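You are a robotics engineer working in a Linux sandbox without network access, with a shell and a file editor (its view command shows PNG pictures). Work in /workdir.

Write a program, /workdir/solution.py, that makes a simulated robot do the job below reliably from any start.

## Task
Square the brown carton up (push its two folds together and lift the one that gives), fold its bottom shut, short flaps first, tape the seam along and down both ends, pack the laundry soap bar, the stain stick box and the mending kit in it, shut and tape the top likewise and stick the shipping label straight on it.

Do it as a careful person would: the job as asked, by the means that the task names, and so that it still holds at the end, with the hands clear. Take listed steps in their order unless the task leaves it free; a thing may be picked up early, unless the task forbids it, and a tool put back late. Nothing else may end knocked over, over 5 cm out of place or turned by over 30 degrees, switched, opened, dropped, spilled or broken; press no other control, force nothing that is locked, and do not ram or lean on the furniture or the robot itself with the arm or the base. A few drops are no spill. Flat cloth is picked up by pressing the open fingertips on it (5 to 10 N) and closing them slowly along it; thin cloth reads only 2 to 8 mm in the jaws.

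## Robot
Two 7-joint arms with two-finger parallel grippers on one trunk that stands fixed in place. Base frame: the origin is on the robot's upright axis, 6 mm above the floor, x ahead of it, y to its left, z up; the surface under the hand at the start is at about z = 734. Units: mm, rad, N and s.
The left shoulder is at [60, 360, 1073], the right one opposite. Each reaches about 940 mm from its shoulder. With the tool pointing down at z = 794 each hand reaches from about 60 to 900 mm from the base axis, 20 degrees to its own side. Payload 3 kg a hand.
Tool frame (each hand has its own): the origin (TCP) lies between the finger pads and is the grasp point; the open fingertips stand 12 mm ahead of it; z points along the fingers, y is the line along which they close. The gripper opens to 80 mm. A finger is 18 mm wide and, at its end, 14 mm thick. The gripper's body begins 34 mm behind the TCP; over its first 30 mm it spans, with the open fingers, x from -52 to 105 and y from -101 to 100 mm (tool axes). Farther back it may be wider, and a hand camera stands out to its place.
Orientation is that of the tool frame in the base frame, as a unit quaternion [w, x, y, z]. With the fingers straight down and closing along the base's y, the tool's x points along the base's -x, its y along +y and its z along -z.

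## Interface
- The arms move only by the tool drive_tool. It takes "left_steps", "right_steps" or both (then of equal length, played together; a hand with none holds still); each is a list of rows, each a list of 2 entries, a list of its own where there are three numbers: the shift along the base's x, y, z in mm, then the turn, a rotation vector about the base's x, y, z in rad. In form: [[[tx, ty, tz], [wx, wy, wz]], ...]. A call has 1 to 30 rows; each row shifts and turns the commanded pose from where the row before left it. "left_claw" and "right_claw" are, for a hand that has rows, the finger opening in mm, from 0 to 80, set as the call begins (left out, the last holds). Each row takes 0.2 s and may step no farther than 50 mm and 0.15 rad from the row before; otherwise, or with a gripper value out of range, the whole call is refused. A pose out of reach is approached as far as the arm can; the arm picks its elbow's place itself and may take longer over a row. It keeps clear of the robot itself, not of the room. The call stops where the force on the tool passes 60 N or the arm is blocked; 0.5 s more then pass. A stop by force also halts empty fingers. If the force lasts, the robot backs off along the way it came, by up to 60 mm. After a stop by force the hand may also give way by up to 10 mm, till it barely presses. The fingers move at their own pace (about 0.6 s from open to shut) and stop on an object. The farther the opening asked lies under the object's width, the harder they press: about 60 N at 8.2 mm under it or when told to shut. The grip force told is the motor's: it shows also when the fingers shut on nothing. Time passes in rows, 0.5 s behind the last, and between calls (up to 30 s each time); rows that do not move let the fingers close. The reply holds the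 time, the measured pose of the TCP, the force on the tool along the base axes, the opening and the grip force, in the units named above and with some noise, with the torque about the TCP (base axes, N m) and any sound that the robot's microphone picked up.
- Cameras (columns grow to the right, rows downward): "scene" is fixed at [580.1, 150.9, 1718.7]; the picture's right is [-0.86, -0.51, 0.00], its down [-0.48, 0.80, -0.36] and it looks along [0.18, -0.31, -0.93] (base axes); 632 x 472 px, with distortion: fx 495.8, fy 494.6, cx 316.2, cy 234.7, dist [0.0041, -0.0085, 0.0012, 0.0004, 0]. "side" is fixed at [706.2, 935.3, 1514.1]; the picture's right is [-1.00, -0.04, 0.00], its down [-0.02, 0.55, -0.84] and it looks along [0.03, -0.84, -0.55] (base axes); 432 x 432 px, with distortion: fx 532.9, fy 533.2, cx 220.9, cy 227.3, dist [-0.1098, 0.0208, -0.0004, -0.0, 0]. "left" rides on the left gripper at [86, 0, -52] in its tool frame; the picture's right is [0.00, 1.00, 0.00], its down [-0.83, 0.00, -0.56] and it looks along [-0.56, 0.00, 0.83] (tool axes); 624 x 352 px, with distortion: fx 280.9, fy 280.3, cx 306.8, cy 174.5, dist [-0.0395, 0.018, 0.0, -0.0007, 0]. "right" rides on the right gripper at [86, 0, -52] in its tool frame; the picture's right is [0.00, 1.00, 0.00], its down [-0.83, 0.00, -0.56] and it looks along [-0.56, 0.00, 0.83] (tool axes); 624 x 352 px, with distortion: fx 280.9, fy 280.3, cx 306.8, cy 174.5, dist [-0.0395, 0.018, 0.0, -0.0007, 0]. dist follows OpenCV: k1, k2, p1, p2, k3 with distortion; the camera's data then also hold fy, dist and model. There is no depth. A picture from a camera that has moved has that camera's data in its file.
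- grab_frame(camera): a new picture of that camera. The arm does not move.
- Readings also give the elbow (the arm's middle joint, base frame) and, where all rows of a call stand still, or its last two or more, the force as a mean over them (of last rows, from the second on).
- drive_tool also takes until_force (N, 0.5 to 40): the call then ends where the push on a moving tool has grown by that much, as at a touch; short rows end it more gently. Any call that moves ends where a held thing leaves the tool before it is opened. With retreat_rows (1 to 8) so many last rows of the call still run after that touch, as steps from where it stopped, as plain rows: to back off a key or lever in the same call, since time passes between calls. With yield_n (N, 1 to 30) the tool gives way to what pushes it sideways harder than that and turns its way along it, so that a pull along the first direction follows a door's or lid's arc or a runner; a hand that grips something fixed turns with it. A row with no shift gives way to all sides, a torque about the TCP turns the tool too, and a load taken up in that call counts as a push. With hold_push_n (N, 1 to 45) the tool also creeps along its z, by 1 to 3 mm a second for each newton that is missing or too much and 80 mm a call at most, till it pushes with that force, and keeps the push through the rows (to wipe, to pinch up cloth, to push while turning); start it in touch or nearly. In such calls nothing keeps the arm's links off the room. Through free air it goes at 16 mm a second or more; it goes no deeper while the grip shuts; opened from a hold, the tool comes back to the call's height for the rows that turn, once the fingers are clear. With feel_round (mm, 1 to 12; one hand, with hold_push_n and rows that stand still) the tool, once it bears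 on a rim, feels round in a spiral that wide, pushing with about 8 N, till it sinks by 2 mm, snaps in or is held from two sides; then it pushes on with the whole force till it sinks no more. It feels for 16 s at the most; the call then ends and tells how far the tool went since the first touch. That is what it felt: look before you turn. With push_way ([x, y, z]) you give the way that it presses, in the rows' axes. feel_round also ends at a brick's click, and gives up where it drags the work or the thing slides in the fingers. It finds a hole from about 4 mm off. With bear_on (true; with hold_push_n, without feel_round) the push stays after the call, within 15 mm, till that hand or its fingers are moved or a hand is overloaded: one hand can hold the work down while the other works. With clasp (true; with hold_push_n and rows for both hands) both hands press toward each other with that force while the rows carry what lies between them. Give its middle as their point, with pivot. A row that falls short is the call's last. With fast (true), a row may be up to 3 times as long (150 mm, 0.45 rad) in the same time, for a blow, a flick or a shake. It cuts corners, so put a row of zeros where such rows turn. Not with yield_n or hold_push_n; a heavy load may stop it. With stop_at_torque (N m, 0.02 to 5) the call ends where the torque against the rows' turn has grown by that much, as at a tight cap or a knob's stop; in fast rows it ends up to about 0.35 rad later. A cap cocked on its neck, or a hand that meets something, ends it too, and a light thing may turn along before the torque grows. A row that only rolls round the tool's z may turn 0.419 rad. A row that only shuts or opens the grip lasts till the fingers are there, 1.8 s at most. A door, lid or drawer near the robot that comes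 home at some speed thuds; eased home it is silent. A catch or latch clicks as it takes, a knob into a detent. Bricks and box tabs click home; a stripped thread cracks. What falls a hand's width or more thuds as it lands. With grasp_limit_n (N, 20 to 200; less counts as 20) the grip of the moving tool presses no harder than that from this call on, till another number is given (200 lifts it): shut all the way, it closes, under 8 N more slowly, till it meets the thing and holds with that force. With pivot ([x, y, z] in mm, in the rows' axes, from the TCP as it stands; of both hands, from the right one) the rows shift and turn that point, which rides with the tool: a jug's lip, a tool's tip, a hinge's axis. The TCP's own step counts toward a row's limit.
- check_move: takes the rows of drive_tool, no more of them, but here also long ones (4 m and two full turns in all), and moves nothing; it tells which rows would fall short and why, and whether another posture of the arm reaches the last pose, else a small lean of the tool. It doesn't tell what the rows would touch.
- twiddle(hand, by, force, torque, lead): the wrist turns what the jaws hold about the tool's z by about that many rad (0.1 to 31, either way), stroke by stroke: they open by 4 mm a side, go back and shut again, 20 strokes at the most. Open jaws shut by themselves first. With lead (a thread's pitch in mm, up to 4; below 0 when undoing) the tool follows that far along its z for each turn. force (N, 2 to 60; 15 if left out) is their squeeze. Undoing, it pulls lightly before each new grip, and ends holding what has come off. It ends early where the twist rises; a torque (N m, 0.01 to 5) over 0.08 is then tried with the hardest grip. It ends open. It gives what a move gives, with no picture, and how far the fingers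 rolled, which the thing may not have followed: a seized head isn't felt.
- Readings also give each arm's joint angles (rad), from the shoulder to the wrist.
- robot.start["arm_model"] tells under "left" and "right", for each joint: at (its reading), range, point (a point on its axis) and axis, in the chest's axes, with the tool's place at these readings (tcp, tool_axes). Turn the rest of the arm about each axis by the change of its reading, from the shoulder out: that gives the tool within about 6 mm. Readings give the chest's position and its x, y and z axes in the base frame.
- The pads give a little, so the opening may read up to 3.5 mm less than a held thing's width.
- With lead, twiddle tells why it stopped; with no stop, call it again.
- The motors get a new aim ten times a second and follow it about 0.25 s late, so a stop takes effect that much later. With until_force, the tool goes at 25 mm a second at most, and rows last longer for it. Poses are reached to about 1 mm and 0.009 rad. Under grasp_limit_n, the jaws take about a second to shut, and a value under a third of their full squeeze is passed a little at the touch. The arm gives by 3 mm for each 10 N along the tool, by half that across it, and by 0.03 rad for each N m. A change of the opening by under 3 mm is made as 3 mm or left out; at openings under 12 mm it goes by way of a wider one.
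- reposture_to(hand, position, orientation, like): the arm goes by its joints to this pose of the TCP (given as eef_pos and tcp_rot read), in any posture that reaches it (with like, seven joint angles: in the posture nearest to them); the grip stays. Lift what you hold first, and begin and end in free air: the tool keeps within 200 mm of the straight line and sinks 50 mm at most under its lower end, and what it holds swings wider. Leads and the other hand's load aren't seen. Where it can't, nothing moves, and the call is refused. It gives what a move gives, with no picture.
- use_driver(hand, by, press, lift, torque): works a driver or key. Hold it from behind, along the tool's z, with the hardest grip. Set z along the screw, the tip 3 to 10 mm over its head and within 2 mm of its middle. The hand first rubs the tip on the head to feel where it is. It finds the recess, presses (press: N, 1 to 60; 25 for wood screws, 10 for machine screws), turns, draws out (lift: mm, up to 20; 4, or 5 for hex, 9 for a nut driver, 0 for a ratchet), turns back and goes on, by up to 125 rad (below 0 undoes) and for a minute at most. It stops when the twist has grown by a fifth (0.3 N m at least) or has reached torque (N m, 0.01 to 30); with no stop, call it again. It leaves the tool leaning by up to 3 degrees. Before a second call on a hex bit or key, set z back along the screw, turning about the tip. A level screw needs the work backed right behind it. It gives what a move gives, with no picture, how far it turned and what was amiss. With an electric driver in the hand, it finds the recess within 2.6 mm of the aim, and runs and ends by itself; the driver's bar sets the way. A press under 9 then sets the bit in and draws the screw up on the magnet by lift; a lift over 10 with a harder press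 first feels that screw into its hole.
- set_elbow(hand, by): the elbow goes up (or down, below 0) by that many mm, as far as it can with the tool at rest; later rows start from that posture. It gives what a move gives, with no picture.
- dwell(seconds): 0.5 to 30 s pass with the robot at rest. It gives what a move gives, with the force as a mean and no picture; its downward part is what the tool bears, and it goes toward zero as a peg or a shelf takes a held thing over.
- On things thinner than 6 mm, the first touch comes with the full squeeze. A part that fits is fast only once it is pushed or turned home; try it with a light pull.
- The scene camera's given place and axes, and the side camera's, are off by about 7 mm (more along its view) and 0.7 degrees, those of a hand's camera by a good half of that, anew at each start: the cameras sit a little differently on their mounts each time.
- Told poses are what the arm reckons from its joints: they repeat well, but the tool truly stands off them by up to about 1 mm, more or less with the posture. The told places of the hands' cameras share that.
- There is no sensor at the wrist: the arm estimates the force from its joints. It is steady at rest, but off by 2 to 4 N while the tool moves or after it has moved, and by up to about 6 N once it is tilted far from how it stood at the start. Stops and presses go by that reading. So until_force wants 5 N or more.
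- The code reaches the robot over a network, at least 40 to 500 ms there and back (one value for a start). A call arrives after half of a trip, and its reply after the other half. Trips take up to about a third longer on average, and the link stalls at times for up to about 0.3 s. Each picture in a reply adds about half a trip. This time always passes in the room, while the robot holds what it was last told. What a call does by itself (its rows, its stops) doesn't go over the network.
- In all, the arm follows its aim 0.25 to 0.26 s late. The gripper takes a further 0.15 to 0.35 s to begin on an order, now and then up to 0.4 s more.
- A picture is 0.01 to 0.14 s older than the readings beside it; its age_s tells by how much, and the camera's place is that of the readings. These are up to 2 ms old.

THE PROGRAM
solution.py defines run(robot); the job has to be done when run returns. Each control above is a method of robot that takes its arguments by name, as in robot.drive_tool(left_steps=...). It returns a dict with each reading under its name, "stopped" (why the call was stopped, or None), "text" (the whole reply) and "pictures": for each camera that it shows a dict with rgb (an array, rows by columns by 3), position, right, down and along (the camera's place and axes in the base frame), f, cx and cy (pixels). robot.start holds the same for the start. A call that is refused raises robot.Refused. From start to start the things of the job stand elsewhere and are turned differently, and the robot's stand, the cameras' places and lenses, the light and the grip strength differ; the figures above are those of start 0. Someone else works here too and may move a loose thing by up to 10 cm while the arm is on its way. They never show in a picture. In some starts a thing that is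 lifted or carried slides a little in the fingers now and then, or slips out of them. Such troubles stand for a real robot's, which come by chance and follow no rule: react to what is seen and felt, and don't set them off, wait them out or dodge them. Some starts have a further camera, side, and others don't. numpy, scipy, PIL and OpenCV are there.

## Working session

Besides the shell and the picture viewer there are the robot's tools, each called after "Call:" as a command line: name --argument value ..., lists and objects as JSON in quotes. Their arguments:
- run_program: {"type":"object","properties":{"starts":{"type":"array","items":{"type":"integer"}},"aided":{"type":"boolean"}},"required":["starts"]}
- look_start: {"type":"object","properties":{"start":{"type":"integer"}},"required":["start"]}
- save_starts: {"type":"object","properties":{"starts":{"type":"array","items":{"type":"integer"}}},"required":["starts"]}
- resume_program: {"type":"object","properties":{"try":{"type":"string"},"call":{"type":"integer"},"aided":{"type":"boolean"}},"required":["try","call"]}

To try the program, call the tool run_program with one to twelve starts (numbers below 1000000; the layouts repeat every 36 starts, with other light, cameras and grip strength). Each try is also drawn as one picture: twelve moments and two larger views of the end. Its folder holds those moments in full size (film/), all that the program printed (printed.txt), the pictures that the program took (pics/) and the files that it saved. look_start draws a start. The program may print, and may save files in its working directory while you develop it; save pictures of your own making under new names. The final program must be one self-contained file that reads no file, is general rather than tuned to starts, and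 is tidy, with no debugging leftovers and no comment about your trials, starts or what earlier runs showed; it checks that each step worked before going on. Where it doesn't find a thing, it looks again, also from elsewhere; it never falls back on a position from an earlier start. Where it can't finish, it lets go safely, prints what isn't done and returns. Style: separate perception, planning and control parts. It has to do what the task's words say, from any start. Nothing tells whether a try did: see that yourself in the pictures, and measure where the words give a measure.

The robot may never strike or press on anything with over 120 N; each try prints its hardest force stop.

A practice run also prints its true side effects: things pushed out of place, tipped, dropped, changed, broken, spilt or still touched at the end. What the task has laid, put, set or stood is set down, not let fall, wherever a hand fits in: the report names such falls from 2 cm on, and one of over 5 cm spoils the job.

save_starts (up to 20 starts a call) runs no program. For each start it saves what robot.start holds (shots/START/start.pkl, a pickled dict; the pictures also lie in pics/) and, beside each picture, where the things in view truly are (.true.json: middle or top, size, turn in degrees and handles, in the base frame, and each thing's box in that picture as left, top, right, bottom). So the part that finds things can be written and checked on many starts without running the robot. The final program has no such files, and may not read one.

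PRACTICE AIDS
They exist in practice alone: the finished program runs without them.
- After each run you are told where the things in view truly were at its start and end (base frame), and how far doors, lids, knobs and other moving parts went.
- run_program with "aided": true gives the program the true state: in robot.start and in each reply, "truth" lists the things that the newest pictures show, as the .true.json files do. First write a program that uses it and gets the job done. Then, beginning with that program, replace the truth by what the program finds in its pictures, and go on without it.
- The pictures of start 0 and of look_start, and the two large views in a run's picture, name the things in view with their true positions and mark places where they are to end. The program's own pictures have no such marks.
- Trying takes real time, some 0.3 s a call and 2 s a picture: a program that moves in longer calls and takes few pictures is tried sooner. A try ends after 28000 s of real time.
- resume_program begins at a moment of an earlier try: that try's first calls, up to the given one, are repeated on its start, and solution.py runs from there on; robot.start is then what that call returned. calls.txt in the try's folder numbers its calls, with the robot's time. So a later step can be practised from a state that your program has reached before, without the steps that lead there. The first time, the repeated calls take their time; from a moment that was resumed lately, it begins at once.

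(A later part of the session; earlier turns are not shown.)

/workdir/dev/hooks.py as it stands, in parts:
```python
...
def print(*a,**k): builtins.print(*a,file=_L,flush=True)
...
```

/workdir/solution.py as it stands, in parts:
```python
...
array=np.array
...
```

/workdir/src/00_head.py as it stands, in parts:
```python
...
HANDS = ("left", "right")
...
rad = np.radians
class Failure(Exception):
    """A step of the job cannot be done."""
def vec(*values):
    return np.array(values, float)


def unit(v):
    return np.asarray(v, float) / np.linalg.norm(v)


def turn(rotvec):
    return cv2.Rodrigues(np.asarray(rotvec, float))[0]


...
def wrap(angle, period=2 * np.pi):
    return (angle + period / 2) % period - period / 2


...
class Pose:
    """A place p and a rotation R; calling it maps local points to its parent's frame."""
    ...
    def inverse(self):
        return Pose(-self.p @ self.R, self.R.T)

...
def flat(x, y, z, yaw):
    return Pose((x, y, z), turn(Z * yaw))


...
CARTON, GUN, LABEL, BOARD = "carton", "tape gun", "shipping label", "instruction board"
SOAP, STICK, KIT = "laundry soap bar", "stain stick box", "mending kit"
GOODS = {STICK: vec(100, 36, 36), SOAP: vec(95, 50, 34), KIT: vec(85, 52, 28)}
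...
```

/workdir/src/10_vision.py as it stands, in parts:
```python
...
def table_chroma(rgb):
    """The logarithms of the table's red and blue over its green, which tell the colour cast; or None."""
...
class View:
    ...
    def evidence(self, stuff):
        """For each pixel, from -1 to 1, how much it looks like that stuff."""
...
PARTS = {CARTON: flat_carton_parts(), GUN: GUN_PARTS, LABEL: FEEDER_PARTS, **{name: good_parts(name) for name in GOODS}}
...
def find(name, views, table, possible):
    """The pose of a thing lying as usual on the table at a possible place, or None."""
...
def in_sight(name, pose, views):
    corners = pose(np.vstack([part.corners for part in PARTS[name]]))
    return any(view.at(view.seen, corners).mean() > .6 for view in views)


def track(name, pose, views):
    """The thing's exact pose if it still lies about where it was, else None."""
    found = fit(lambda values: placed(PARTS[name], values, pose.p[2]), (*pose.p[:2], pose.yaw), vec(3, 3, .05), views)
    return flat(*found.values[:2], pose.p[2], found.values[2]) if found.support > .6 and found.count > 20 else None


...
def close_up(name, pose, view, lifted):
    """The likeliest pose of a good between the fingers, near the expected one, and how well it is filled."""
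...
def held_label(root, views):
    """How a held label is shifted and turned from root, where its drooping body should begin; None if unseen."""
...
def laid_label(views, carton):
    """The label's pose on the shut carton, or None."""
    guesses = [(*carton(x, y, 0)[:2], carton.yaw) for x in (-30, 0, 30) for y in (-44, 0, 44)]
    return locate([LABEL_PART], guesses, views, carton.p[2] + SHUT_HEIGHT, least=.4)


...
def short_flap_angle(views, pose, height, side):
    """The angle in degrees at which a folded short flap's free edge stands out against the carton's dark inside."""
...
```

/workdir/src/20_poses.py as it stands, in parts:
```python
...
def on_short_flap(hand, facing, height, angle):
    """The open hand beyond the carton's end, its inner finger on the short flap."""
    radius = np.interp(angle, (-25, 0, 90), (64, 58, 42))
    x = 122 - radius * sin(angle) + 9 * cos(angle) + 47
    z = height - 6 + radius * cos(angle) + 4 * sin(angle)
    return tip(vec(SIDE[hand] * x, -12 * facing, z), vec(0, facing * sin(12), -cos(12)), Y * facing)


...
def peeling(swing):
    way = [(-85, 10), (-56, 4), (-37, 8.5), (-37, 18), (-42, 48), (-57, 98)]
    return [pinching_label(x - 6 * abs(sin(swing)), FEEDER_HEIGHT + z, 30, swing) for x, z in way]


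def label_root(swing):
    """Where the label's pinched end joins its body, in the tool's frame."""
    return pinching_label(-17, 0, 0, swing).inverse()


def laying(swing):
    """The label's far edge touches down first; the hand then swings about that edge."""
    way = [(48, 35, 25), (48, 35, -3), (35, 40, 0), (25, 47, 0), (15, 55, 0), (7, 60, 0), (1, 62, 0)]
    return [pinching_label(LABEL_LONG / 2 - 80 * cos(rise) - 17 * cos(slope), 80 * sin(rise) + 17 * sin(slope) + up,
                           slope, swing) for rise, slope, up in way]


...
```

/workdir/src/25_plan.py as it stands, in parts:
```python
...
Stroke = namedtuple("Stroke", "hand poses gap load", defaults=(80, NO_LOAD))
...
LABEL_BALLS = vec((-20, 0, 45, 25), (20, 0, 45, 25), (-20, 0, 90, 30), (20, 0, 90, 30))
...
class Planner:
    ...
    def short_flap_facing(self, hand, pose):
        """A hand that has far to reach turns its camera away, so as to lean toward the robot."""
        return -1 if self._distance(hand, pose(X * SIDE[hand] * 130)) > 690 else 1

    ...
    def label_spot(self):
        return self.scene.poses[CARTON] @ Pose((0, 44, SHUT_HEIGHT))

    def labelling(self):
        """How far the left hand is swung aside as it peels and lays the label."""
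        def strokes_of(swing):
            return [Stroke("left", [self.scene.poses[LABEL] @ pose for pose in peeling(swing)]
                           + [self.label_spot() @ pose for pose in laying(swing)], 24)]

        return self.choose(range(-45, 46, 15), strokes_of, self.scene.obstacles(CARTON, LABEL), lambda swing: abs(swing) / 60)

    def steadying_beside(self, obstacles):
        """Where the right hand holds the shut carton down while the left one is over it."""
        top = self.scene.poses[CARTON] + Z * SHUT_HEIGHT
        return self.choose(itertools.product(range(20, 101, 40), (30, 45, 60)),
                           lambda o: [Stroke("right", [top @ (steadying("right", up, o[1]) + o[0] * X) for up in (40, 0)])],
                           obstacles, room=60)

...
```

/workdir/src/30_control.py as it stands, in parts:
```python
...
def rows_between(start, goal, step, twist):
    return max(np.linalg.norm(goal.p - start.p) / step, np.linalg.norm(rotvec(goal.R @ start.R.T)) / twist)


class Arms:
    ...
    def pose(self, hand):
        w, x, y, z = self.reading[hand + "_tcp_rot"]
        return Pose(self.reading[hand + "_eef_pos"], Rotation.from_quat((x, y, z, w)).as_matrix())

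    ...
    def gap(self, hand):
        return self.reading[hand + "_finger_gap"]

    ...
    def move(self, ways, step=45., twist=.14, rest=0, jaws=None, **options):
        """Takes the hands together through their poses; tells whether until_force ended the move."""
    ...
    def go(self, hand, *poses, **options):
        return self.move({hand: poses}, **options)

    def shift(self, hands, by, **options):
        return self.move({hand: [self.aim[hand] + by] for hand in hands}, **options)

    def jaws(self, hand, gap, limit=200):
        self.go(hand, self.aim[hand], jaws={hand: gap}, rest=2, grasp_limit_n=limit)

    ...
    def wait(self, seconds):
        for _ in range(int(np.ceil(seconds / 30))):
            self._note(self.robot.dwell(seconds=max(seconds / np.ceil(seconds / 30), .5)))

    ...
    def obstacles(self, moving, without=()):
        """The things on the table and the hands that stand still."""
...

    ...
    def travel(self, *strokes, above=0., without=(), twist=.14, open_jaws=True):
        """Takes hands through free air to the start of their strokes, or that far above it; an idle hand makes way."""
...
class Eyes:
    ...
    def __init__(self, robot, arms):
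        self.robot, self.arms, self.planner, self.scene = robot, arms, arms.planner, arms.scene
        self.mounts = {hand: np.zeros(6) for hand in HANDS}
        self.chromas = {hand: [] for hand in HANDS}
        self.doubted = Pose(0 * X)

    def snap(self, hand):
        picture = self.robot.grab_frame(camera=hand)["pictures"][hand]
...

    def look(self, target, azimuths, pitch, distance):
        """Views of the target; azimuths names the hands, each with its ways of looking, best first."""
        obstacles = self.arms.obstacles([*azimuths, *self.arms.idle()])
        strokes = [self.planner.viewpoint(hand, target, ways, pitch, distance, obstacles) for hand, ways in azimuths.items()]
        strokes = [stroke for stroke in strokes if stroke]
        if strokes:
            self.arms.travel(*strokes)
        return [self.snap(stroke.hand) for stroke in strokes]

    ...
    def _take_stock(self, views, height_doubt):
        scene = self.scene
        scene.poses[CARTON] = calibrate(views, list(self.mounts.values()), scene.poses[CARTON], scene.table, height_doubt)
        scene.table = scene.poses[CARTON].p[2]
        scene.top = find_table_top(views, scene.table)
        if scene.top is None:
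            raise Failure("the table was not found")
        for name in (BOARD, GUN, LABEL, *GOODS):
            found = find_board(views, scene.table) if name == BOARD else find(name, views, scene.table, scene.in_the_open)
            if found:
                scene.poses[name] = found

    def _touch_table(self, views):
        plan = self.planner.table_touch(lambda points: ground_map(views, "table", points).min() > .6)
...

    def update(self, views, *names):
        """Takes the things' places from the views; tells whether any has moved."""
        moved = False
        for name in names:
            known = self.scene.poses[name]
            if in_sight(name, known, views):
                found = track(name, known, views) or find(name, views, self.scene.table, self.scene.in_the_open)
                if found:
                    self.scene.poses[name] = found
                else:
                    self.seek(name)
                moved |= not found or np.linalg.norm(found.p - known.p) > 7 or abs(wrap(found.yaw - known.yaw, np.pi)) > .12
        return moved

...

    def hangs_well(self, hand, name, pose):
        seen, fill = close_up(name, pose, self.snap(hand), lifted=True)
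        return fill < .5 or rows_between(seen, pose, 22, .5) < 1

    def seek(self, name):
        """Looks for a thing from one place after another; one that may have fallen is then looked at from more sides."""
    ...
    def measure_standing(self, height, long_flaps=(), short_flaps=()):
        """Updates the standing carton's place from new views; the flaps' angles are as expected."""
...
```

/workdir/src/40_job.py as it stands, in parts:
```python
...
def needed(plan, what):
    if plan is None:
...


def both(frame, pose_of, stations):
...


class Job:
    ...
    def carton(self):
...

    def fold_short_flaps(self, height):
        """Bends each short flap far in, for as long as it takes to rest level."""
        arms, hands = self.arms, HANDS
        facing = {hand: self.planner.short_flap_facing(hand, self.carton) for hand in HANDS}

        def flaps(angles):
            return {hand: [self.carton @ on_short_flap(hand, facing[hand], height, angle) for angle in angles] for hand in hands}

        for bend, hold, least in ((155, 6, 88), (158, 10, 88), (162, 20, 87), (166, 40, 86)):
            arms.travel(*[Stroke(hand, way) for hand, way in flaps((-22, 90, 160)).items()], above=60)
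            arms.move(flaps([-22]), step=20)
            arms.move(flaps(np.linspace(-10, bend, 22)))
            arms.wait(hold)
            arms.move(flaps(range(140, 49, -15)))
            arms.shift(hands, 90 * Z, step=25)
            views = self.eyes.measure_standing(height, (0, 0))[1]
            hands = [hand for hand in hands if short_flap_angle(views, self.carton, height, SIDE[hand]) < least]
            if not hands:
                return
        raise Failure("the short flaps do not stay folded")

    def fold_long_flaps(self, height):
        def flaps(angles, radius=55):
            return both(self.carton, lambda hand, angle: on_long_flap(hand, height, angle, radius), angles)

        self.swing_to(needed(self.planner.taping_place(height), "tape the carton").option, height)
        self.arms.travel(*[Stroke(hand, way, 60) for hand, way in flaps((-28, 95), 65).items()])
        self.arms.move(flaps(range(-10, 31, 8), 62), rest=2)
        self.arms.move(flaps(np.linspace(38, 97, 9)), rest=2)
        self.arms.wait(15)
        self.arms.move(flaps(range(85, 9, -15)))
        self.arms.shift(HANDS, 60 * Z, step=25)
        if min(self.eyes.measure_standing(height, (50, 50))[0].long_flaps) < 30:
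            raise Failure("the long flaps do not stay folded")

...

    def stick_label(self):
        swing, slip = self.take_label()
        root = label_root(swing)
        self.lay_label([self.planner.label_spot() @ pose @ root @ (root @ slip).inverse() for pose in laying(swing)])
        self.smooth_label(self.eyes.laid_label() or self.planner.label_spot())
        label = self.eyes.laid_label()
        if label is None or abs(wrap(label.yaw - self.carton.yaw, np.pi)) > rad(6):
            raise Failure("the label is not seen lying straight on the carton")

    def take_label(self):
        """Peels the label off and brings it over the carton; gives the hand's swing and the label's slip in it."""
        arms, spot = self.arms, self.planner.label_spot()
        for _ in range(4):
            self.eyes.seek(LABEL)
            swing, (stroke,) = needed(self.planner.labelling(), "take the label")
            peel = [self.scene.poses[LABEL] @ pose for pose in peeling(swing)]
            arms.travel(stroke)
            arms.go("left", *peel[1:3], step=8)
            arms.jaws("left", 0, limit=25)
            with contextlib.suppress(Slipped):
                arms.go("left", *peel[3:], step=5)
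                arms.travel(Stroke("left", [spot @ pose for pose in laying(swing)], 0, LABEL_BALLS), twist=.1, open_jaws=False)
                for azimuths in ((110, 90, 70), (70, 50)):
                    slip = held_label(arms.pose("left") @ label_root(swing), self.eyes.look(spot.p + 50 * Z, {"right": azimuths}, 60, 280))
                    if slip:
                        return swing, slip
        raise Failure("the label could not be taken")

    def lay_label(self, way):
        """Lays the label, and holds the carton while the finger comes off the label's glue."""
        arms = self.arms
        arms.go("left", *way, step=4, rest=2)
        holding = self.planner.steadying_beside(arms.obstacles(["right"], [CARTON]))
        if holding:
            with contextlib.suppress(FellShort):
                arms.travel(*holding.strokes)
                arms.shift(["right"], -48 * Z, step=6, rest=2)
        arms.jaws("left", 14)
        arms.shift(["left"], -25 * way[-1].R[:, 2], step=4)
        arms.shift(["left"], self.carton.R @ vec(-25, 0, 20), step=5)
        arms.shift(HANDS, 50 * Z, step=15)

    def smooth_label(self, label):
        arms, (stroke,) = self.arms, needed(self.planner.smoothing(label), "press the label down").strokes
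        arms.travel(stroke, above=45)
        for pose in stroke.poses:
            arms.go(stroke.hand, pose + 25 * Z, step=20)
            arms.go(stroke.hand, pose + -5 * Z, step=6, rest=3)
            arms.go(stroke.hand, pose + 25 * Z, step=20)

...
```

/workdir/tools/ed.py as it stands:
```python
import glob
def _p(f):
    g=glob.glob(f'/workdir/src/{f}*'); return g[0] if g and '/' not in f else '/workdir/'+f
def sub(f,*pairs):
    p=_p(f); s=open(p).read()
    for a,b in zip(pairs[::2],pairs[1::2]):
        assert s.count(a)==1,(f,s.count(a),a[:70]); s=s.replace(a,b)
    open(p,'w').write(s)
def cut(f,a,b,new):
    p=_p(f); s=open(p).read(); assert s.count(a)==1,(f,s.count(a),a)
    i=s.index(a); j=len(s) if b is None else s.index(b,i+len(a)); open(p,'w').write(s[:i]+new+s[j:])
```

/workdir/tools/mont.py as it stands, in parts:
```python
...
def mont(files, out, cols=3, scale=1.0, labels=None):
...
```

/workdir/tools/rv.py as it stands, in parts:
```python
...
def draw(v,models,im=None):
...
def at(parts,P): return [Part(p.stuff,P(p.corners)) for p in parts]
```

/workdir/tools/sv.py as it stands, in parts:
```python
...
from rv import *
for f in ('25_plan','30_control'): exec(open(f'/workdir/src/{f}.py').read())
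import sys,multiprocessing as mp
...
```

```bash
cd /workdir && mkdir -p bak && cp -r src bak/src_ctx12 && cat > /tmp/e.py <<'EOF'
from ed import *
sub('00_head','return np.asarray(v, float) / np.linalg.norm(v)','return np.asarray(v, float) / max(np.linalg.norm(v), 1e-9)')
sub('30_control','        self.doubted = Pose(0 * X)\n','        self.doubts = []\n')
cut('30_control','    def update(self, views, *names):','    def hangs_well','''    def _new_doubt(self, pose, view):
        """Notes that a thing did not show at its pose; tells whether that is news, and not what a closer look has refuted."""
        new = not any(rows_between(old, pose, 4, .05) < 1 and rows_between(eye, view.camera, 20, .2) < 1 for old, eye in self.doubts)
        self.doubts.append((pose, view.camera))
        return new

    def update(self, views, *names):
        """Takes the things' places from the views; tells whether any has moved or had to be sought."""
        changed = False
        for name in names:
            known = self.scene.poses[name]
            if not in_sight(name, known, views):
                continue
            found = track(name, known, views) or find(name, views, self.scene.table, self.scene.in_the_open)
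            if found:
                self._place(name, found)
                changed |= rows_between(self.scene.poses[name], known, 7, .12) > 1
            elif self._new_doubt(known, views[0]):
                self.seek(name)
                changed = True
        return changed

    def _place(self, name, pose):
        """Notes a thing's pose; a good, which looks alike from both ends, is taken to point as it did."""
        reverse = name in GOODS and (pose.R @ self.scene.poses.get(name, pose).R.T)[0, 0] < 0
        self.scene.poses[name] = Pose(pose.p, turn(Z * np.pi * reverse) @ pose.R)

    def lies_between_fingers(self, hand, name, pose):
        view = self.snap(hand)
        seen, fill = close_up(name, pose, view, lifted=False)
        return (fill > .3 and rows_between(seen, pose, 8, .1) < 1) or not self._new_doubt(pose, view)

''')
sub('30_control','''            if found:
                scene.poses[name] = found
                return
        raise Missing''','''            if found:
                return self._place(name, found)
        raise Missing''')
cut('40_job','    def fold_short_flaps(self, height):','    def fold_long_flaps','''    def fold_short_flaps(self, height):
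        """Bends the short flaps far in, together lest the carton slide, for as long as it takes till they rest level."""
        arms = self.arms
        facing = {hand: self.planner.short_flap_facing(hand, self.carton) for hand in HANDS}

        def flaps(angles):
            return both(self.carton, lambda hand, angle: on_short_flap(hand, facing[hand], height, angle), angles)

        for bend, hold, least in ((155, 6, 88), (158, 10, 87), (162, 20, 85), (166, 40, 80)):
            arms.travel(*[Stroke(hand, way) for hand, way in flaps((-22, 90, 160)).items()], above=60)
            arms.move(flaps([-22]), step=20)
            arms.move(flaps(np.linspace(-10, bend, 22)))
            arms.wait(hold)
            arms.move(flaps(range(140, 49, -15)))
            arms.shift(HANDS, 90 * Z, step=25)
            views = self.eyes.measure_standing(height, (0, 0))[1]
            if min(short_flap_angle(views, self.carton, height, side) for side in (1, -1)) >= least:
                return
        raise Failure("the short flaps do not stay folded")

''')
cut('40_job','    def stick_label(self):','    def smooth_label','''    def stick_label(self):
        swing, slip = self.take_label()
        root, spot = label_root(swing), self.planner.label_spot()
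        for _ in range(3):
            self.lay_label([self.planner.label_spot() @ pose @ root @ (root @ slip).inverse() for pose in laying(swing)])
            if laid := self.eyes.laid_label():
                spot = laid
                break
            self.arms.jaws("left", 0, limit=25)
            if not (slip := self.bring_label(swing)):
                break
        self.smooth_label(spot)
        laid = self.eyes.laid_label()
        if laid is None or abs(wrap(laid.yaw - self.carton.yaw, np.pi)) > rad(6):
            raise Failure("the label is not seen lying straight on the carton")

    def take_label(self):
        """Peels the label off and brings it over the carton; gives the hand's swing and the label's slip in it."""
        arms = self.arms
        for _ in range(4):
            self.eyes.seek(LABEL)
            swing, (stroke,) = needed(self.planner.labelling(), "take the label")
            peel = [self.scene.poses[LABEL] @ pose for pose in peeling(swing)]
            arms.travel(stroke)
            arms.go("left", *peel[1:3], step=8)
            arms.jaws("left", 0, limit=25)
            with contextlib.suppress(Slipped):
                arms.go("left", *peel[3:], step=5)
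                if slip := self.bring_label(swing):
                    return swing, slip
        raise Failure("the label could not be taken")

    def bring_label(self, swing):
        """Takes the left hand over the carton; gives the label's slip in it, or None if it holds none."""
        arms, spot = self.arms, self.planner.label_spot()
        arms.travel(Stroke("left", [spot @ pose for pose in laying(swing)], 0, LABEL_BALLS), twist=.1, open_jaws=False)
        for azimuths in ((110, 90, 70), (70, 50)):
            views = self.eyes.look(spot.p + 50 * Z, {"right": azimuths}, 60, 280)
            if slip := held_label(arms.pose("left") @ label_root(swing), views):
                return slip
        return None

    def lay_label(self, way):
        """Lays the label, and holds the carton while the finger is drawn off the label's glue, slowly and level."""
        arms = self.arms
        arms.go("left", *way, step=4, rest=2)
        holding = self.planner.steadying_beside(arms.obstacles(["right"], [CARTON]))
        if holding:
            with contextlib.suppress(FellShort):
                arms.travel(*holding.strokes)
                arms.shift(["right"], -48 * Z, step=6, rest=2)
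        arms.jaws("left", 14)
        arms.shift(["left"], self.carton.R @ vec(-45, 0, 8), step=1.6)
        arms.shift(["left"], self.carton.R @ vec(-10, 0, 25), step=4)
        arms.shift(HANDS, 50 * Z, step=15)

''')
EOF
./py /tmp/e.py && sed -n 233,240p src/10_vision.py && cat > dev/x7.py <<'EOF'

def take_label(self):
    arms = self.arms
    arms.aim={h:arms.pose(h) for h in HANDS}
    assert not self.eyes.laid_label()
    self.arms.jaws("left", 0, limit=25)
    return 0, self.bring_label(0)
Job.take_label=take_label
EOF
./build from=087_start27:11 extra=dev/x7.py
```

```text
def good_parts(name):
    length, width, height = GOODS[name]
    return [Part(name, block((-length / 2, length / 2), (-width / 2, width / 2), (0, height)))]


def flat_carton_parts():
resume 087_start27 call 561
```

Call:
resume_program --try "087_start27" --call 584 --aided true

```text
start 27: the program ran to its end; ended at 1622 s after 69 calls; force stops 1, the hardest at 71 N; side effects: pc label is still touched; picture: runs/091_start27/film.png
truly, at the start (base frame, mm): brown carton middle [697.0, -184.0, 743.0], turned -102.0 degrees; laundry soap bar middle [598.0, 45.0, 758.0], turned -77.0 degrees; brown carton inside top [654.0, -174.0, 830.0], turned -102.0 degrees; stain stick box middle [773.0, -9.0, 759.0], turned 173.0 degrees; mending kit middle [715.0, 87.0, 755.0], turned -87.0 degrees; shipping label middle [846.0, 103.0, 817.0], turned -77.0 degrees; brown carton back bottom flap middle [569.0, -329.0, 753.0], turned to 0.0 degrees (shut 90.0, open 0.0); brown carton right bottom flap middle [565.0, -365.0, 746.0], turned to -0.0 degrees (shut 90.0, open 0.0); brown carton front bottom flap middle [606.0, -164.0, 743.0], turned to 0.0 degrees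 (shut 90.0, open 0.0); brown carton left bottom flap middle [617.0, -130.0, 750.0], turned to 0.0 degrees (shut 90.0, open 0.0); brown carton back wall middle [661.0, -350.0, 753.0], turned to 178.0 degrees (shut 90.0, open 0.0); brown carton right wall middle [653.0, -384.0, 746.0], turned to 2.0 degrees (shut 90.0, open 0.0); label feeder middle [871.0, 109.0, 779.0], turned -77.0 degrees; brown carton left wall middle [705.0, -150.0, 750.0], turned to 2.0 degrees (shut 90.0, open 0.0)
truly, at the end (base frame, mm): brown carton middle [705.0, -9.0, 794.0], turned -10.0 degrees; shipping label middle [725.0, -20.0, 877.0], turned 81.0 degrees; brown carton front top flap middle [698.0, -52.0, 844.0], turned to 90.1 degrees (shut 90.0, open 0.0); brown carton left top flap middle [616.0, -80.0, 839.0], turned to 91.9 degrees (shut 90.0, open 0.0); brown carton back top flap middle [688.0, -139.0, 844.0], turned to 90.1 degrees (shut 90.0, open 0.0); brown carton right top flap middle [770.0, -110.0, 839.0], turned to 91.9 degrees (shut 90.0, open 0.0); brown carton left wall middle [573.0, -74.0, 794.0], turned to 87.9 degrees (shut 90.0, open 0.0); brown carton back wall middle [681.0, -181.0, 794.0], turned to 92.1 degrees (shut 90.0, open 0.0); brown carton right wall middle [813.0, -116.0, 794.0], turned to 87.9 degrees (shut 90.0, open 0.0); label feeder middle [871.0, 109.0, 779.0], turned -77.0 degrees; leaflet middle [1107.0, -226.0, 874.0], turned -96.0 degrees
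truly, parts that move: brown carton back bottom flap turns from 90 (shut) to 0 (open) degrees: 0 at the start, 0 to 0 on the way, 0 at the end; brown carton right bottom flap turns from 90 (shut) to 0 (open) degrees: -0 at the start, -0 to -0 on the way, -0 at the end; brown carton front bottom flap turns from 90 (shut) to 0 (open) degrees: 0 at the start, 0 to 0 on the way, 0 at the end; brown carton left bottom flap turns from 90 (shut) to 0 (open) degrees: 0 at the start, 0 to 0 on the way, 0 at the end; brown carton back wall turns from 90 (shut) to 0 (open) degrees: 178 at the start, 92.1 to 178 on the way, 92.1 at the end; brown carton right wall turns from 90 (shut) to 0 (open) degrees: 2 at the start, 2 to 87.9 on the way, 87.9 at the end; brown carton left wall turns from 90 (shut) to 0 (open) degrees: 2 at the start, 2 to 87.9 on the way, 87.9 at the end; brown carton front top flap turns from 90 (shut) to 0 (open) degrees: 90.2 at the start, 90.1 to 90.2 on the way, 90.1 at the end
FAILED step 11 call 630: Stopped stopped in row 6 (right hand): the force on the tool passed its limit at 71 N (the readings are from after the stop) (hand on the other arm); the comm sim 1621s real 288s
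```

```bash
cd /workdir && grep "label ->\|!!" $(./last)/log.txt | cut -c1-170; N=400 W=150 ./lg 087_start22 'STEP 7' | grep -v "_cross\|travel\|jaws\|wait\|PIC" | cut -c1-130 | sed -n '1,200p' | grep -n "good_grip\|dragging\|!!\|find\|track\|seen_in" | cut -d: -f2- | head -90
```

```text
     laid_label -> None 
     held_label -> 0.8,12.8,3.3 
     laid_label -> None 
     held_label -> 2.6,13.4,2.8 
     laid_label -> None 
     held_label -> 3.0,13.5,2.7 
     laid_label -> None 
     held_label -> 2.8,13.9,2.7 
  !! Stopped stopped in row 6 (right hand): the force on the tool passed its limit at 71 N (the reading
     good_grip right stain stick box -> None 
     good_grip right laundry soap bar -> (0 12 20) 
     track stain stick box -> None 
     find stain stick box -> None 
     find_fallen stain stick box -> 472.9,148.0,7.5 
     find_fallen stain stick box -> 473.2,146.5,6.5 
     track laundry soap bar -> 471.6,73.0,26.1 
     good_grip right stain stick box -> None 
     good_grip right laundry soap bar -> (0 12 20) 
     track stain stick box -> None 
     find stain stick box -> None 
     find_fallen stain stick box -> 473.1,148.2,6.7 
     find_fallen stain stick box -> 473.2,146.5,5.9 
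     track laundry soap bar -> 471.7,73.0,26.1 
     good_grip right stain stick box -> None 
     good_grip right laundry soap bar -> (0 12 20) 
     track stain stick box -> None 
     find stain stick box -> None 
     find_fallen stain stick box -> 473.0,147.9,7.1 
     find_fallen stain stick box -> 473.2,146.9,6.2 
     track laundry soap bar -> 471.7,73.0,26.1 
     good_grip right stain stick box -> None 
     good_grip right laundry soap bar -> (0 12 20) 
     track stain stick box -> None 
     find stain stick box -> None 
     find_fallen stain stick box -> 473.4,145.4,3.8 
     find_fallen stain stick box -> 473.3,147.3,5.8 
     track laundry soap bar -> 471.9,73.1,26.1 
     good_grip right stain stick box -> None 
     good_grip right laundry soap bar -> (0 12 20) 
     track stain stick box -> None 
     find stain stick box -> None 
     find_fallen stain stick box -> 473.1,145.6,5.0 
     find_fallen stain stick box -> 473.3,146.8,6.3 
     track laundry soap bar -> 471.9,72.9,26.2 
     good_grip right stain stick box -> None 
     good_grip right laundry soap bar -> (0 12 20) 
     track stain stick box -> None 
     find stain stick box -> None 
     find_fallen stain stick box -> 473.3,145.6,5.0 
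     find_fallen stain stick box -> 473.3,146.1,6.1 
     track laundry soap bar -> 471.7,73.1,26.1 
     good_grip right stain stick box -> None 
     good_grip right laundry soap bar -> (0 12 20) 
     track stain stick box -> None 
     find stain stick box -> None 
     find_fallen stain stick box -> 473.2,145.3,3.8 
     find_fallen stain stick box -> 473.1,146.7,6.4 
     track laundry soap bar -> 471.6,72.9,26.2 
     good_grip right stain stick box -> None 
     good_grip right laundry soap bar -> (0 12 20) 
     track stain stick box -> None 
     find stain stick box -> None 
     find_fallen stain stick box -> 473.0,148.2,6.7 
     find_fallen stain stick box -> 473.3,146.4,6.2 
     track laundry soap bar -> 471.8,73.1,26.2 
     good_grip right stain stick box -> None 
     good_grip right laundry soap bar -> (0 12 20) 
     track stain stick box -> None 
     find stain stick box -> None 
     find_fallen stain stick box -> 473.3,145.8,5.5 
     find_fallen stain stick box -> 473.5,146.8,6.2 
     track laundry soap bar -> 471.7,73.3,26.2 
     good_grip right stain stick box -> None 
     good_grip right laundry soap bar -> (0 12 20) 
     track stain stick box -> None 
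     find stain stick box -> None 
     find_fallen stain stick box -> 473.3,145.2,3.9 
     find_fallen stain stick box -> 473.5,146.9,6.7 
     track laundry soap bar -> 471.7,73.0,26.1 
     good_grip right stain stick box -> None 
     good_grip right laundry soap bar -> (0 12 20) 
     track stain stick box -> None 
     find stain stick box -> None 
     find_fallen stain stick box -> 473.8,145.3,4.4 
     find_fallen stain stick box -> 473.5,147.1,6.4 
     track laundry soap bar -> 471.9,73.4,26.1 
     good_grip right stain stick box -> None 
     good_grip right laundry soap bar -> (0 12 20) 
     track stain stick box -> None 
     find stain stick box -> None 
     find_fallen stain stick box -> 472.9,148.5,6.5 
     find_fallen stain stick box -> 473.4,146.0,5.9 
     track laundry soap bar -> 471.7,73.2,26.2 
     good_grip right stain stick box -> None 
     good_grip right laundry soap bar -> (0 12 20) 
     track stain stick box -> None 
     find stain stick box -> None 
     find_fallen stain stick box -> 473.2,145.2,3.8 
     find_fallen stain stick box -> 473.2,146.8,6.3 
```

```bash
cd /workdir && grep -v "_cross" runs/091_start27/log.txt | sed 's/ q[-0-9.,]*//g; s/feede.*//; s/carto:[^ ]*//' | cut -c1-150 | head -32; ls runs/091_start27/v*.png | head -5 | xargs ./py tools/mont.py /tmp/m.png 2 1
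```

```text
=== STEP 11 stick the label on call 561 real 0s cpu 0s
[563] 1444s travel<look  |l 569,55,1104 F-2,-2,2 g79.5 |r 570,-244,1105 F-2,-1,0 g80.1
[564] snap<look PIC left  label:548,29,1054/-26/t91 
[565] snap<look PIC right  label:549,35,1054/-7/t90 
     fit_standing -> (694.0,-94.6,-9.9 -1.37 []) 
     laid_label -> None 
[566] 1449s jaws<take_label  |l 569,55,1104 F-2,-1,2 g0.0
[568] 1456s travel<bring_label  |l 682,-48,947 F-4,-1,2 g0.0 |r 381,-599,1072 F1,-0,0 g80.1
[570] 1462s travel<look  |r 731,-131,1130 F-0,1,1 g80.1
[571] snap<look PIC right  label:714,-25,898/83/t136 
     held_label -> 0.8,12.8,3.3 
[572] 1469s lay_label<stick_label  |l 662,-57,874 F-2,-1,2 g0.0
     steadying_beside -> (100 45) 
[574] 1473s travel<lay_label  |r 759,-188,900 F1,-1,2 g80.1
[575] 1476s lay_label<stick_label  |r 759,-188,860 F-1,2,23 g80.1
[576] 1478s jaws<lay_label  |l 663,-56,875 F-2,-1,2 g14.1
[577] 1485s lay_label<stick_label  |l 619,-48,883 F-3,-0,2 g14.1
[578] 1487s lay_label<stick_label  |l 609,-46,909 F-2,-0,0 g14.1
[579] 1489s lay_label<stick_label  |l 609,-47,958 F-4,-1,2 g14.1 |r 759,-188,902 F-0,1,3 g80.1
[583] 1498s travel<look  |l 569,55,1104 F-4,0,-1 g80.1 |r 568,-244,1105 F-1,-2,-1 g80.1
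[584] snap<look PIC left  label:516,38,1050/129/t93 
[585] snap<look PIC right  label:516,38,1050/129/t93 
     fit_standing -> (694.1,-94.7,-9.8 -1.47 []) 
     laid_label -> None 
[586] 1503s jaws<stick_label  |l 569,55,1104 F-3,0,1 g0.0
[588] 1509s travel<bring_label  |l 682,-47,948 F-5,-3,1 g0.0 |r 379,-600,1072 F-2,0,-0 g80.1
[590] 1515s travel<look  |r 730,-132,1130 F-1,-1,1 g80.1
[591] snap<look PIC right  label:714,-25,899/83/t135 
     held_label -> 2.6,13.4,2.8 
[592] 1522s lay_label<stick_label  |l 664,-56,878 F-3,-0,1 g0.0
     steadying_beside -> (100 45) 
[594] 1526s travel<lay_label  |r 758,-189,900 F2,2,4 g80.1
```

View /tmp/m.png

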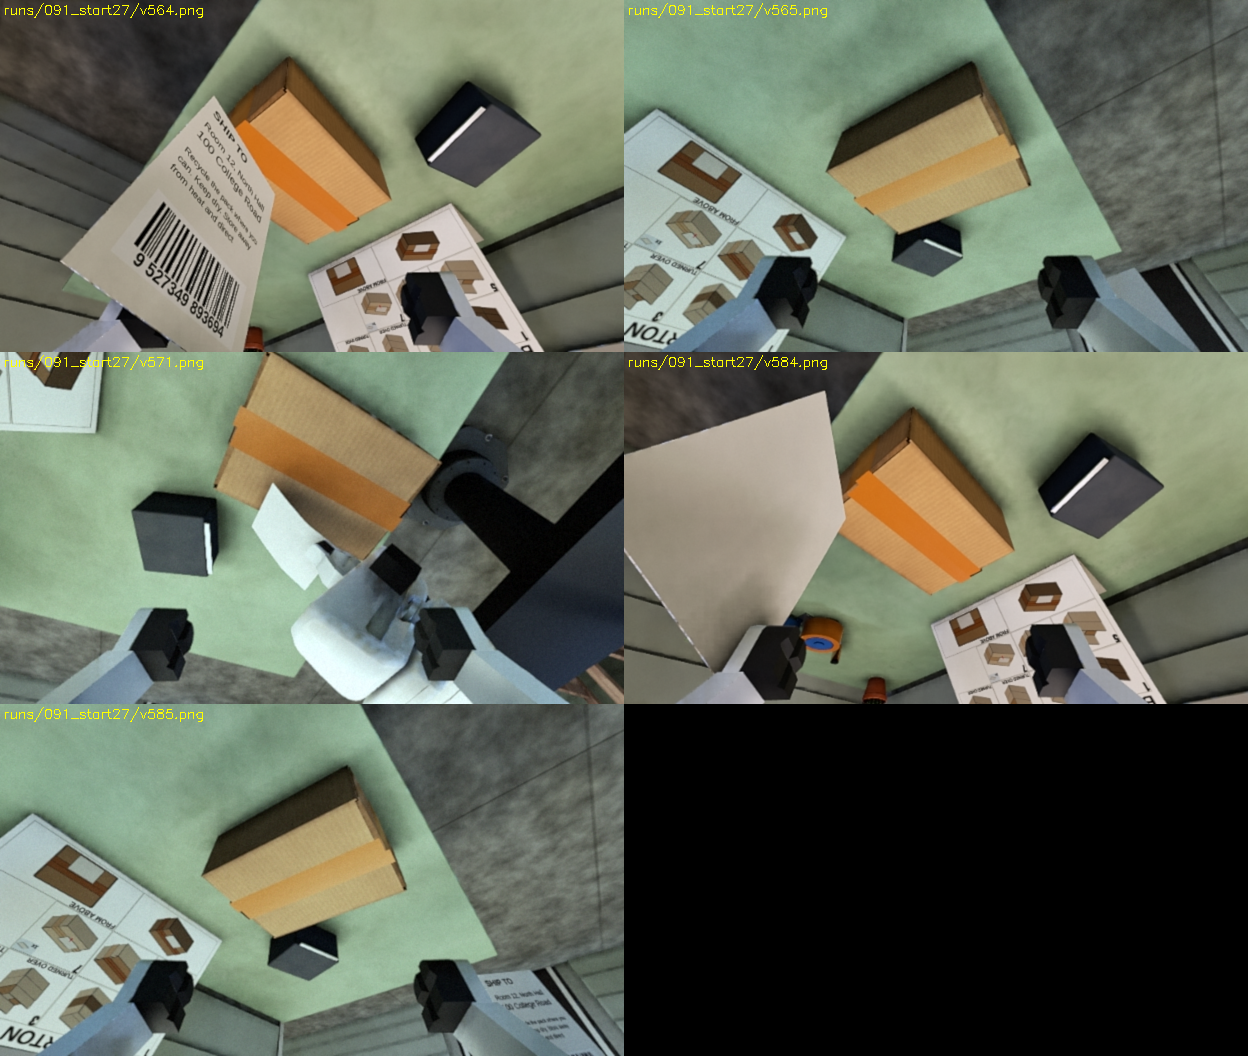

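```bash
cd /workdir && cat > /tmp/e.py <<'EOF'
from ed import *
cut('40_job','    def stick_label(self):','        laid = self.eyes.laid_label()\n        if laid is None','''    def stick_label(self):
        swing, slip = self.take_label()
        root = label_root(swing)
        for _ in range(3):
            self.lay_label([self.planner.label_spot() @ pose @ root @ (root @ slip).inverse() for pose in laying(swing)])
            if (laid := self.eyes.laid_label()) or not (slip := self.bring_label(swing)):
                break
        self.arms.jaws("left", 80)
        self.smooth_label(laid or self.planner.label_spot())
''')
sub('40_job','''        """Lays the label, and holds the carton while the finger is drawn off the label's glue, slowly and level."""
''','''        """Lays the label, and holds the carton while the finger is drawn off the label's glue, slowly and level.

        The jaws then shut again, so that a label which has stayed on the finger is held and can be laid anew.
        """
''','''vec(-45, 0, 8), step=1.6)
        arms.shift(["left"], self.carton.R @ vec(-10, 0, 25), step=4)
''','''vec(-45, 0, 8), step=1.6, rest=5)
        arms.jaws("left", 0, limit=25)
''')
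sub('30_control','''        strokes = [stroke for stroke in strokes if stroke]
        if strokes:
            self.arms.travel(*strokes)''','''        strokes = [stroke if self.arms.gap(stroke.hand) > 3 else stroke._replace(gap=0) for stroke in strokes if stroke]
        if strokes:
            self.arms.travel(*strokes)''',
'''each with its ways of looking, best first."""''','''each with its ways of looking, best first. Shut jaws stay shut."""''')
EOF
./py /tmp/e.py && cat > dev/x7.py <<'EOF'

def take_label(self):
    arms = self.arms
    arms.aim={h:arms.pose(h) for h in HANDS}
    self.arms.jaws("left", 0, limit=25)
    arms.shift(HANDS, 50 * Z, step=15)
    assert not self.eyes.laid_label()
    return 0, self.bring_label(0)
Job.take_label=take_label
EOF
./build from=087_start27:11 extra=dev/x7.py
```

```text
resume 087_start27 call 561
```

Call:
resume_program --try "087_start27" --call 583 --aided true

```text
start 27: the program ran to its end; ended at 1542 s after 47 calls; force stops 0; side effects: none; picture: runs/092_start27/film.png
truly, at the start (base frame, mm): brown carton middle [697.0, -184.0, 743.0], turned -102.0 degrees; laundry soap bar middle [598.0, 45.0, 758.0], turned -77.0 degrees; brown carton inside top [654.0, -174.0, 830.0], turned -102.0 degrees; stain stick box middle [773.0, -9.0, 759.0], turned 173.0 degrees; mending kit middle [715.0, 87.0, 755.0], turned -87.0 degrees; shipping label middle [846.0, 103.0, 817.0], turned -77.0 degrees; brown carton back bottom flap middle [569.0, -329.0, 753.0], turned to 0.0 degrees (shut 90.0, open 0.0); brown carton right bottom flap middle [565.0, -365.0, 746.0], turned to -0.0 degrees (shut 90.0, open 0.0); brown carton front bottom flap middle [606.0, -164.0, 743.0], turned to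 0.0 degrees (shut 90.0, open 0.0); brown carton left bottom flap middle [617.0, -130.0, 750.0], turned to 0.0 degrees (shut 90.0, open 0.0); brown carton back wall middle [661.0, -350.0, 753.0], turned to 178.0 degrees (shut 90.0, open 0.0); brown carton right wall middle [653.0, -384.0, 746.0], turned to 2.0 degrees (shut 90.0, open 0.0); label feeder middle [871.0, 109.0, 779.0], turned -77.0 degrees; brown carton left wall middle [705.0, -150.0, 750.0], turned to 2.0 degrees (shut 90.0, open 0.0)
truly, at the end (base frame, mm): brown carton middle [706.0, -9.0, 794.0], turned -10.0 degrees; shipping label middle [699.0, -53.0, 846.0], turned -99.0 degrees
truly, parts that move: brown carton back bottom flap turns from 90 (shut) to 0 (open) degrees: 0 at the start, 0 to 0 on the way, 0 at the end; brown carton right bottom flap turns from 90 (shut) to 0 (open) degrees: -0 at the start, -0 to -0 on the way, -0 at the end; brown carton front bottom flap turns from 90 (shut) to 0 (open) degrees: 0 at the start, 0 to 0 on the way, 0 at the end; brown carton left bottom flap turns from 90 (shut) to 0 (open) degrees: 0 at the start, 0 to 0 on the way, 0 at the end; brown carton back wall turns from 90 (shut) to 0 (open) degrees: 178 at the start, 92.1 to 178 on the way, 92.1 at the end; brown carton right wall turns from 90 (shut) to 0 (open) degrees: 2 at the start, 2 to 87.9 on the way, 87.9 at the end; brown carton left wall turns from 90 (shut) to 0 (open) degrees: 2 at the start, 2 to 87.9 on the way, 87.9 at the end; brown carton front top flap turns from 90 (shut) to 0 (open) degrees: 90.2 at the start, 90.2 to 90.2 on the way, 90.2 at the end
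ALL DONE sim 1542s real 200s
```

```bash
cd /workdir && grep "label ->\|!!\|jaws" $(./last)/log.txt | sed 's/ q[-0-9.,]*//g' | cut -c1-170; N=2000 W=150 ./lg 087_start33 'STEP 7' | grep "good_grip\|dragging\|!!\|find\|track\|seen_in\|close_up" | cut -c1-110 | head -42
```

```text
[562] 1443s jaws<take_label  |l 630,-42,916 F-2,0,-0 g0.6/8.5
     laid_label -> None 
     held_label -> 0.2,-0.4,-3.4 
[578] 1480s jaws<lay_label  |l 665,-47,874 F-2,-2,-0 g14.4
[581] 1491s jaws<lay_label  |l 621,-38,882 F-3,-2,0 g0.0
     laid_label -> 700.0,-52.3,-9.2 
[588] 1503s jaws<stick_label  |l 570,55,1104 F-3,-0,0 g79.5
     laid_label -> 700.1,-52.5,-9.3 
     good_grip right stain stick box -> (0 12 20) 
     good_grip right laundry soap bar -> (0 12 20) 
     track stain stick box -> 531.0,113.6,163.2 
     track laundry soap bar -> 545.0,27.5,18.7 
     close_up stain  -52,13,0 0,0,6 -0.31
     find_fallen stain stick box -> 618.2,139.7,170.6 
     find_fallen stain stick box -> None 
     find_fallen stain stick box -> None 
     find_fallen stain stick box -> 618.6,134.9,163.6 
     find_fallen stain stick box -> 618.7,135.0,163.1 
     good_grip right stain stick box -> (3.14 12 20) 
     good_grip right laundry soap bar -> (0 12 20) 
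     track stain stick box -> None 
     find stain stick box -> None 
     find_fallen stain stick box -> 617.6,132.4,-17.6 
     find_fallen stain stick box -> None 
     find_fallen stain stick box -> 619.5,137.4,162.1 
     find_fallen stain stick box -> None 
     find_fallen stain stick box -> 617.7,134.3,163.0 
     find_fallen stain stick box -> 618.5,134.7,162.9 
     track laundry soap bar -> 545.8,27.6,19.1 
     good_grip right stain stick box -> (3.14 12 20) 
     good_grip right laundry soap bar -> (0 12 20) 
     track stain stick box -> None 
     find stain stick box -> None 
     find_fallen stain stick box -> 617.3,132.2,162.7 
     find_fallen stain stick box -> None 
     find_fallen stain stick box -> 619.0,136.4,156.4 
     find_fallen stain stick box -> None 
     find_fallen stain stick box -> 618.1,134.1,163.1 
     find_fallen stain stick box -> 618.8,134.9,162.7 
     track laundry soap bar -> 546.1,27.6,19.2 
     good_grip right stain stick box -> (3.14 12 20) 
     good_grip right laundry soap bar -> (0 12 20) 
     track stain stick box -> None 
     find stain stick box -> None 
     find_fallen stain stick box -> None 
     find_fallen stain stick box -> None 
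     find_fallen stain stick box -> 618.1,134.2,163.4 
     find_fallen stain stick box -> 618.6,134.9,163.2 
     track laundry soap bar -> 546.0,27.5,19.1 
     good_grip right stain stick box -> (3.14 12 20) 
```

```bash
cd /workdir && grep -n "PIC\|track stain\|find_fallen\|close_up" runs/087_start33/log.txt | grep -A14 "close_up stain" | sed 's/carto.*//' | cut -c1-90 | head -24
```

```text
316:     close_up stain  -52,13,0 0,0,6 -0.31
320:[259] snap<look PIC left 
321:     find_fallen stain stick box -> 618.2,139.7,170.6 
324:[262] snap<look PIC left 
327:[265] snap<look PIC left 
328:     find_fallen stain stick box -> None 
331:[268] snap<look PIC left 
332:     find_fallen stain stick box -> None 
335:[271] snap<look PIC left 
336:     find_fallen stain stick box -> 618.6,134.9,163.6 
339:[274] snap<look PIC left 
342:[277] snap<look PIC left 
343:     find_fallen stain stick box -> 618.7,135.0,163.1 
348:[280] snap<pack_good PIC right 
349:     track stain stick box -> None 
```

```bash
cd /workdir && R=runs/087_start33 && ./py tools/mont.py /tmp/m.png 2 1 $R/v259.png $R/v262.png $R/v265.png $R/v280.png && cat tools/rv.py
```

```text
"""load views of a run"""
import sys,pickle,glob; sys.path[:0]=['/workdir/tools']
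from mont import mont
for f in ('00_head','10_vision','20_poses'): exec(open(f'/workdir/src/{f}.py').read())
np.set_printoptions(precision=1,suppress=True,linewidth=170)
def rd(r): return sorted(glob.glob(f'/workdir/runs/{r}')+glob.glob(f'/workdir/runs/{r}*'))[0]
def view(r,n):
    d=pickle.load(open(f'{rd(r)}/v{n:03d}.pkl','rb')); d['rgb']=cv2.imread(f'{rd(r)}/v{n:03d}.png')[:,:,::-1]
    st=d['state']; h=d['hand']
    v=View(d,np.array(st['mounts'].get(h,np.zeros(6))),d['gap'],np.array(st['chroma'][h]) if h in st['chroma'] else table_chroma(d['rgb']))
    v.st=st; v.T={t['name']:t for t in d['truth']}; v.poses={n:Pose(p[0],np.array(p[1])) for n,p in st['poses'].items()}; v.hand=h; v.where=d['where']; return v
def img(v): return np.uint8(np.clip(v.raw*255,0,255))[:,:,::-1].copy()
def draw(v,models,im=None):
    if im is None: im=img(v)
    for parts in models:
        w,s,n,st=silhouette(parts,v)
        for p in s: cv2.circle(im,tuple(np.int32(p*8)),6,(0,0,255),-1,cv2.LINE_AA,3)
    return im
def at(parts,P): return [Part(p.stuff,P(p.corners)) for p in parts]
```

View /tmp/m.png

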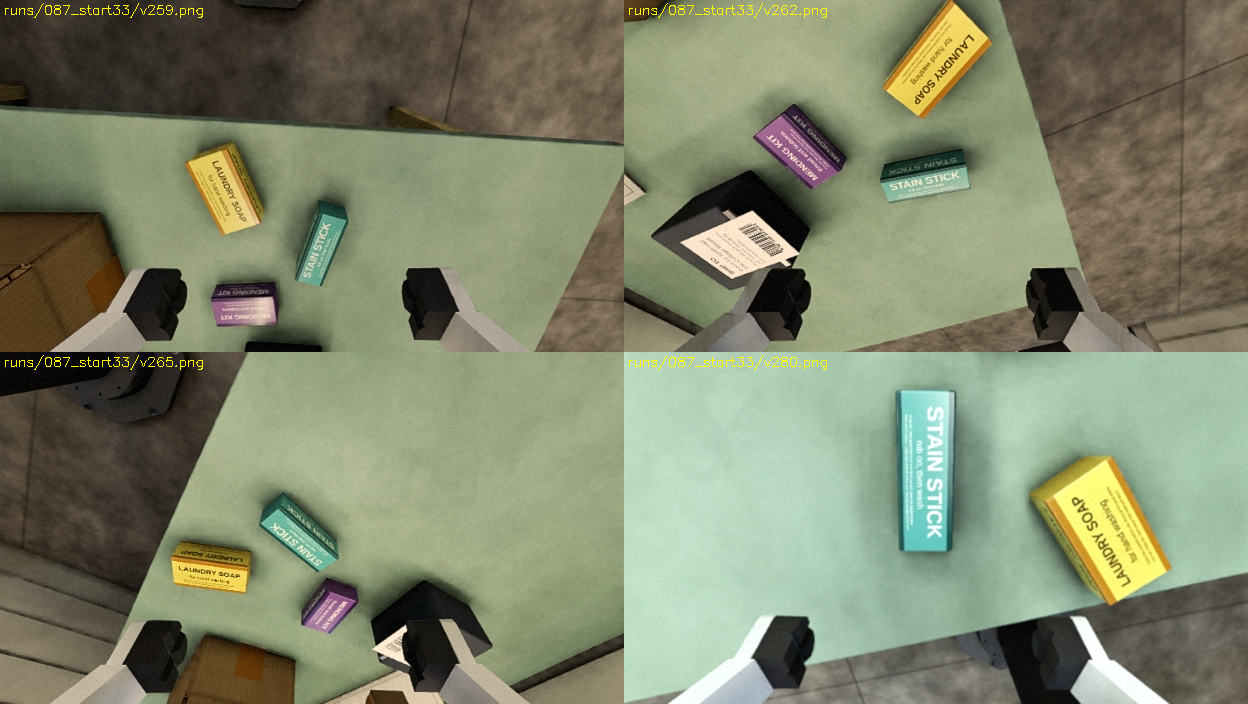

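```bash
cd /workdir && cat > /tmp/a.py <<'EOF'
from rv import *
ims=[]
for n in (259,262,265,280):
    v=view('087_start33',n); e=v.evidence(STICK)
    t=v.T[STICK]; P=flat(*t['centre'][:2],v.st['table'],rad(t['yaw']+90))
    im=np.dstack([np.uint8((e+1)*127)]*3); draw(v,[at(PARTS[STICK],P)],im); cv2.imwrite(f'/tmp/e{n}.png',im); ims.append(f'/tmp/e{n}.png')
    hsv=cv2.cvtColor(v.rgb,cv2.COLOR_RGB2HSV)
    ring=P(np.array([(x,y,0) for x in np.linspace(-60,60,13) for y in (-45,45)]))
    ins=P(np.array([(x,y,36) for x in np.linspace(-45,45,13) for y in (-14,14)]))
    print(n,v.hand,np.round(v.st['chroma'][v.hand],2).tolist(),np.round(table_chroma(np.uint8(v.raw*255)),2).tolist(),'ring',np.round(np.percentile(v.at(hsv,ring),[10,50,90],axis=0).T,2).tolist(),'in',np.round(np.percentile(v.at(hsv,ins),[10,50,90],axis=0).T,2).tolist(), t['yaw'])
mont('/tmp/m.png',2,.8,ims) if 0 else None
EOF
./py /tmp/a.py; ./py tools/mont.py /tmp/m.png 2 .8 /tmp/e259.png /tmp/e262.png /tmp/e265.png /tmp/e280.png
```

```text
259 left [-0.07, -0.25] [-0.07, -0.25] ring [[86.55, 89.99, 158.9], [0.21, 0.23, 0.55], [0.23, 0.56, 0.65]] in [[86.47, 92.22, 155.44], [0.22, 0.24, 0.39], [0.36, 0.53, 0.66]] 163.0
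262 left [-0.07, -0.25] [-0.06, -0.25] ring [[88.55, 99.74, 155.82], [0.19, 0.23, 0.55], [0.21, 0.62, 0.74]] in [[88.69, 121.2, 154.04], [0.17, 0.22, 0.45], [0.19, 0.63, 0.78]] 163.0
265 left [-0.07, -0.25] [-0.07, -0.25] ring [[86.0, 93.84, 161.0], [0.21, 0.24, 0.54], [0.3, 0.64, 0.73]] in [[88.71, 135.46, 150.94], [0.22, 0.27, 0.36], [0.37, 0.66, 0.8]] 163.0
280 right [-0.19, -0.12] [-0.17, -0.13] ring [[82.06, 90.15, 156.75], [0.21, 0.23, 0.41], [0.45, 0.73, 0.84]] in [[84.3, 90.72, 153.04], [0.18, 0.23, 0.36], [0.53, 0.66, 0.89]] 163.0
```

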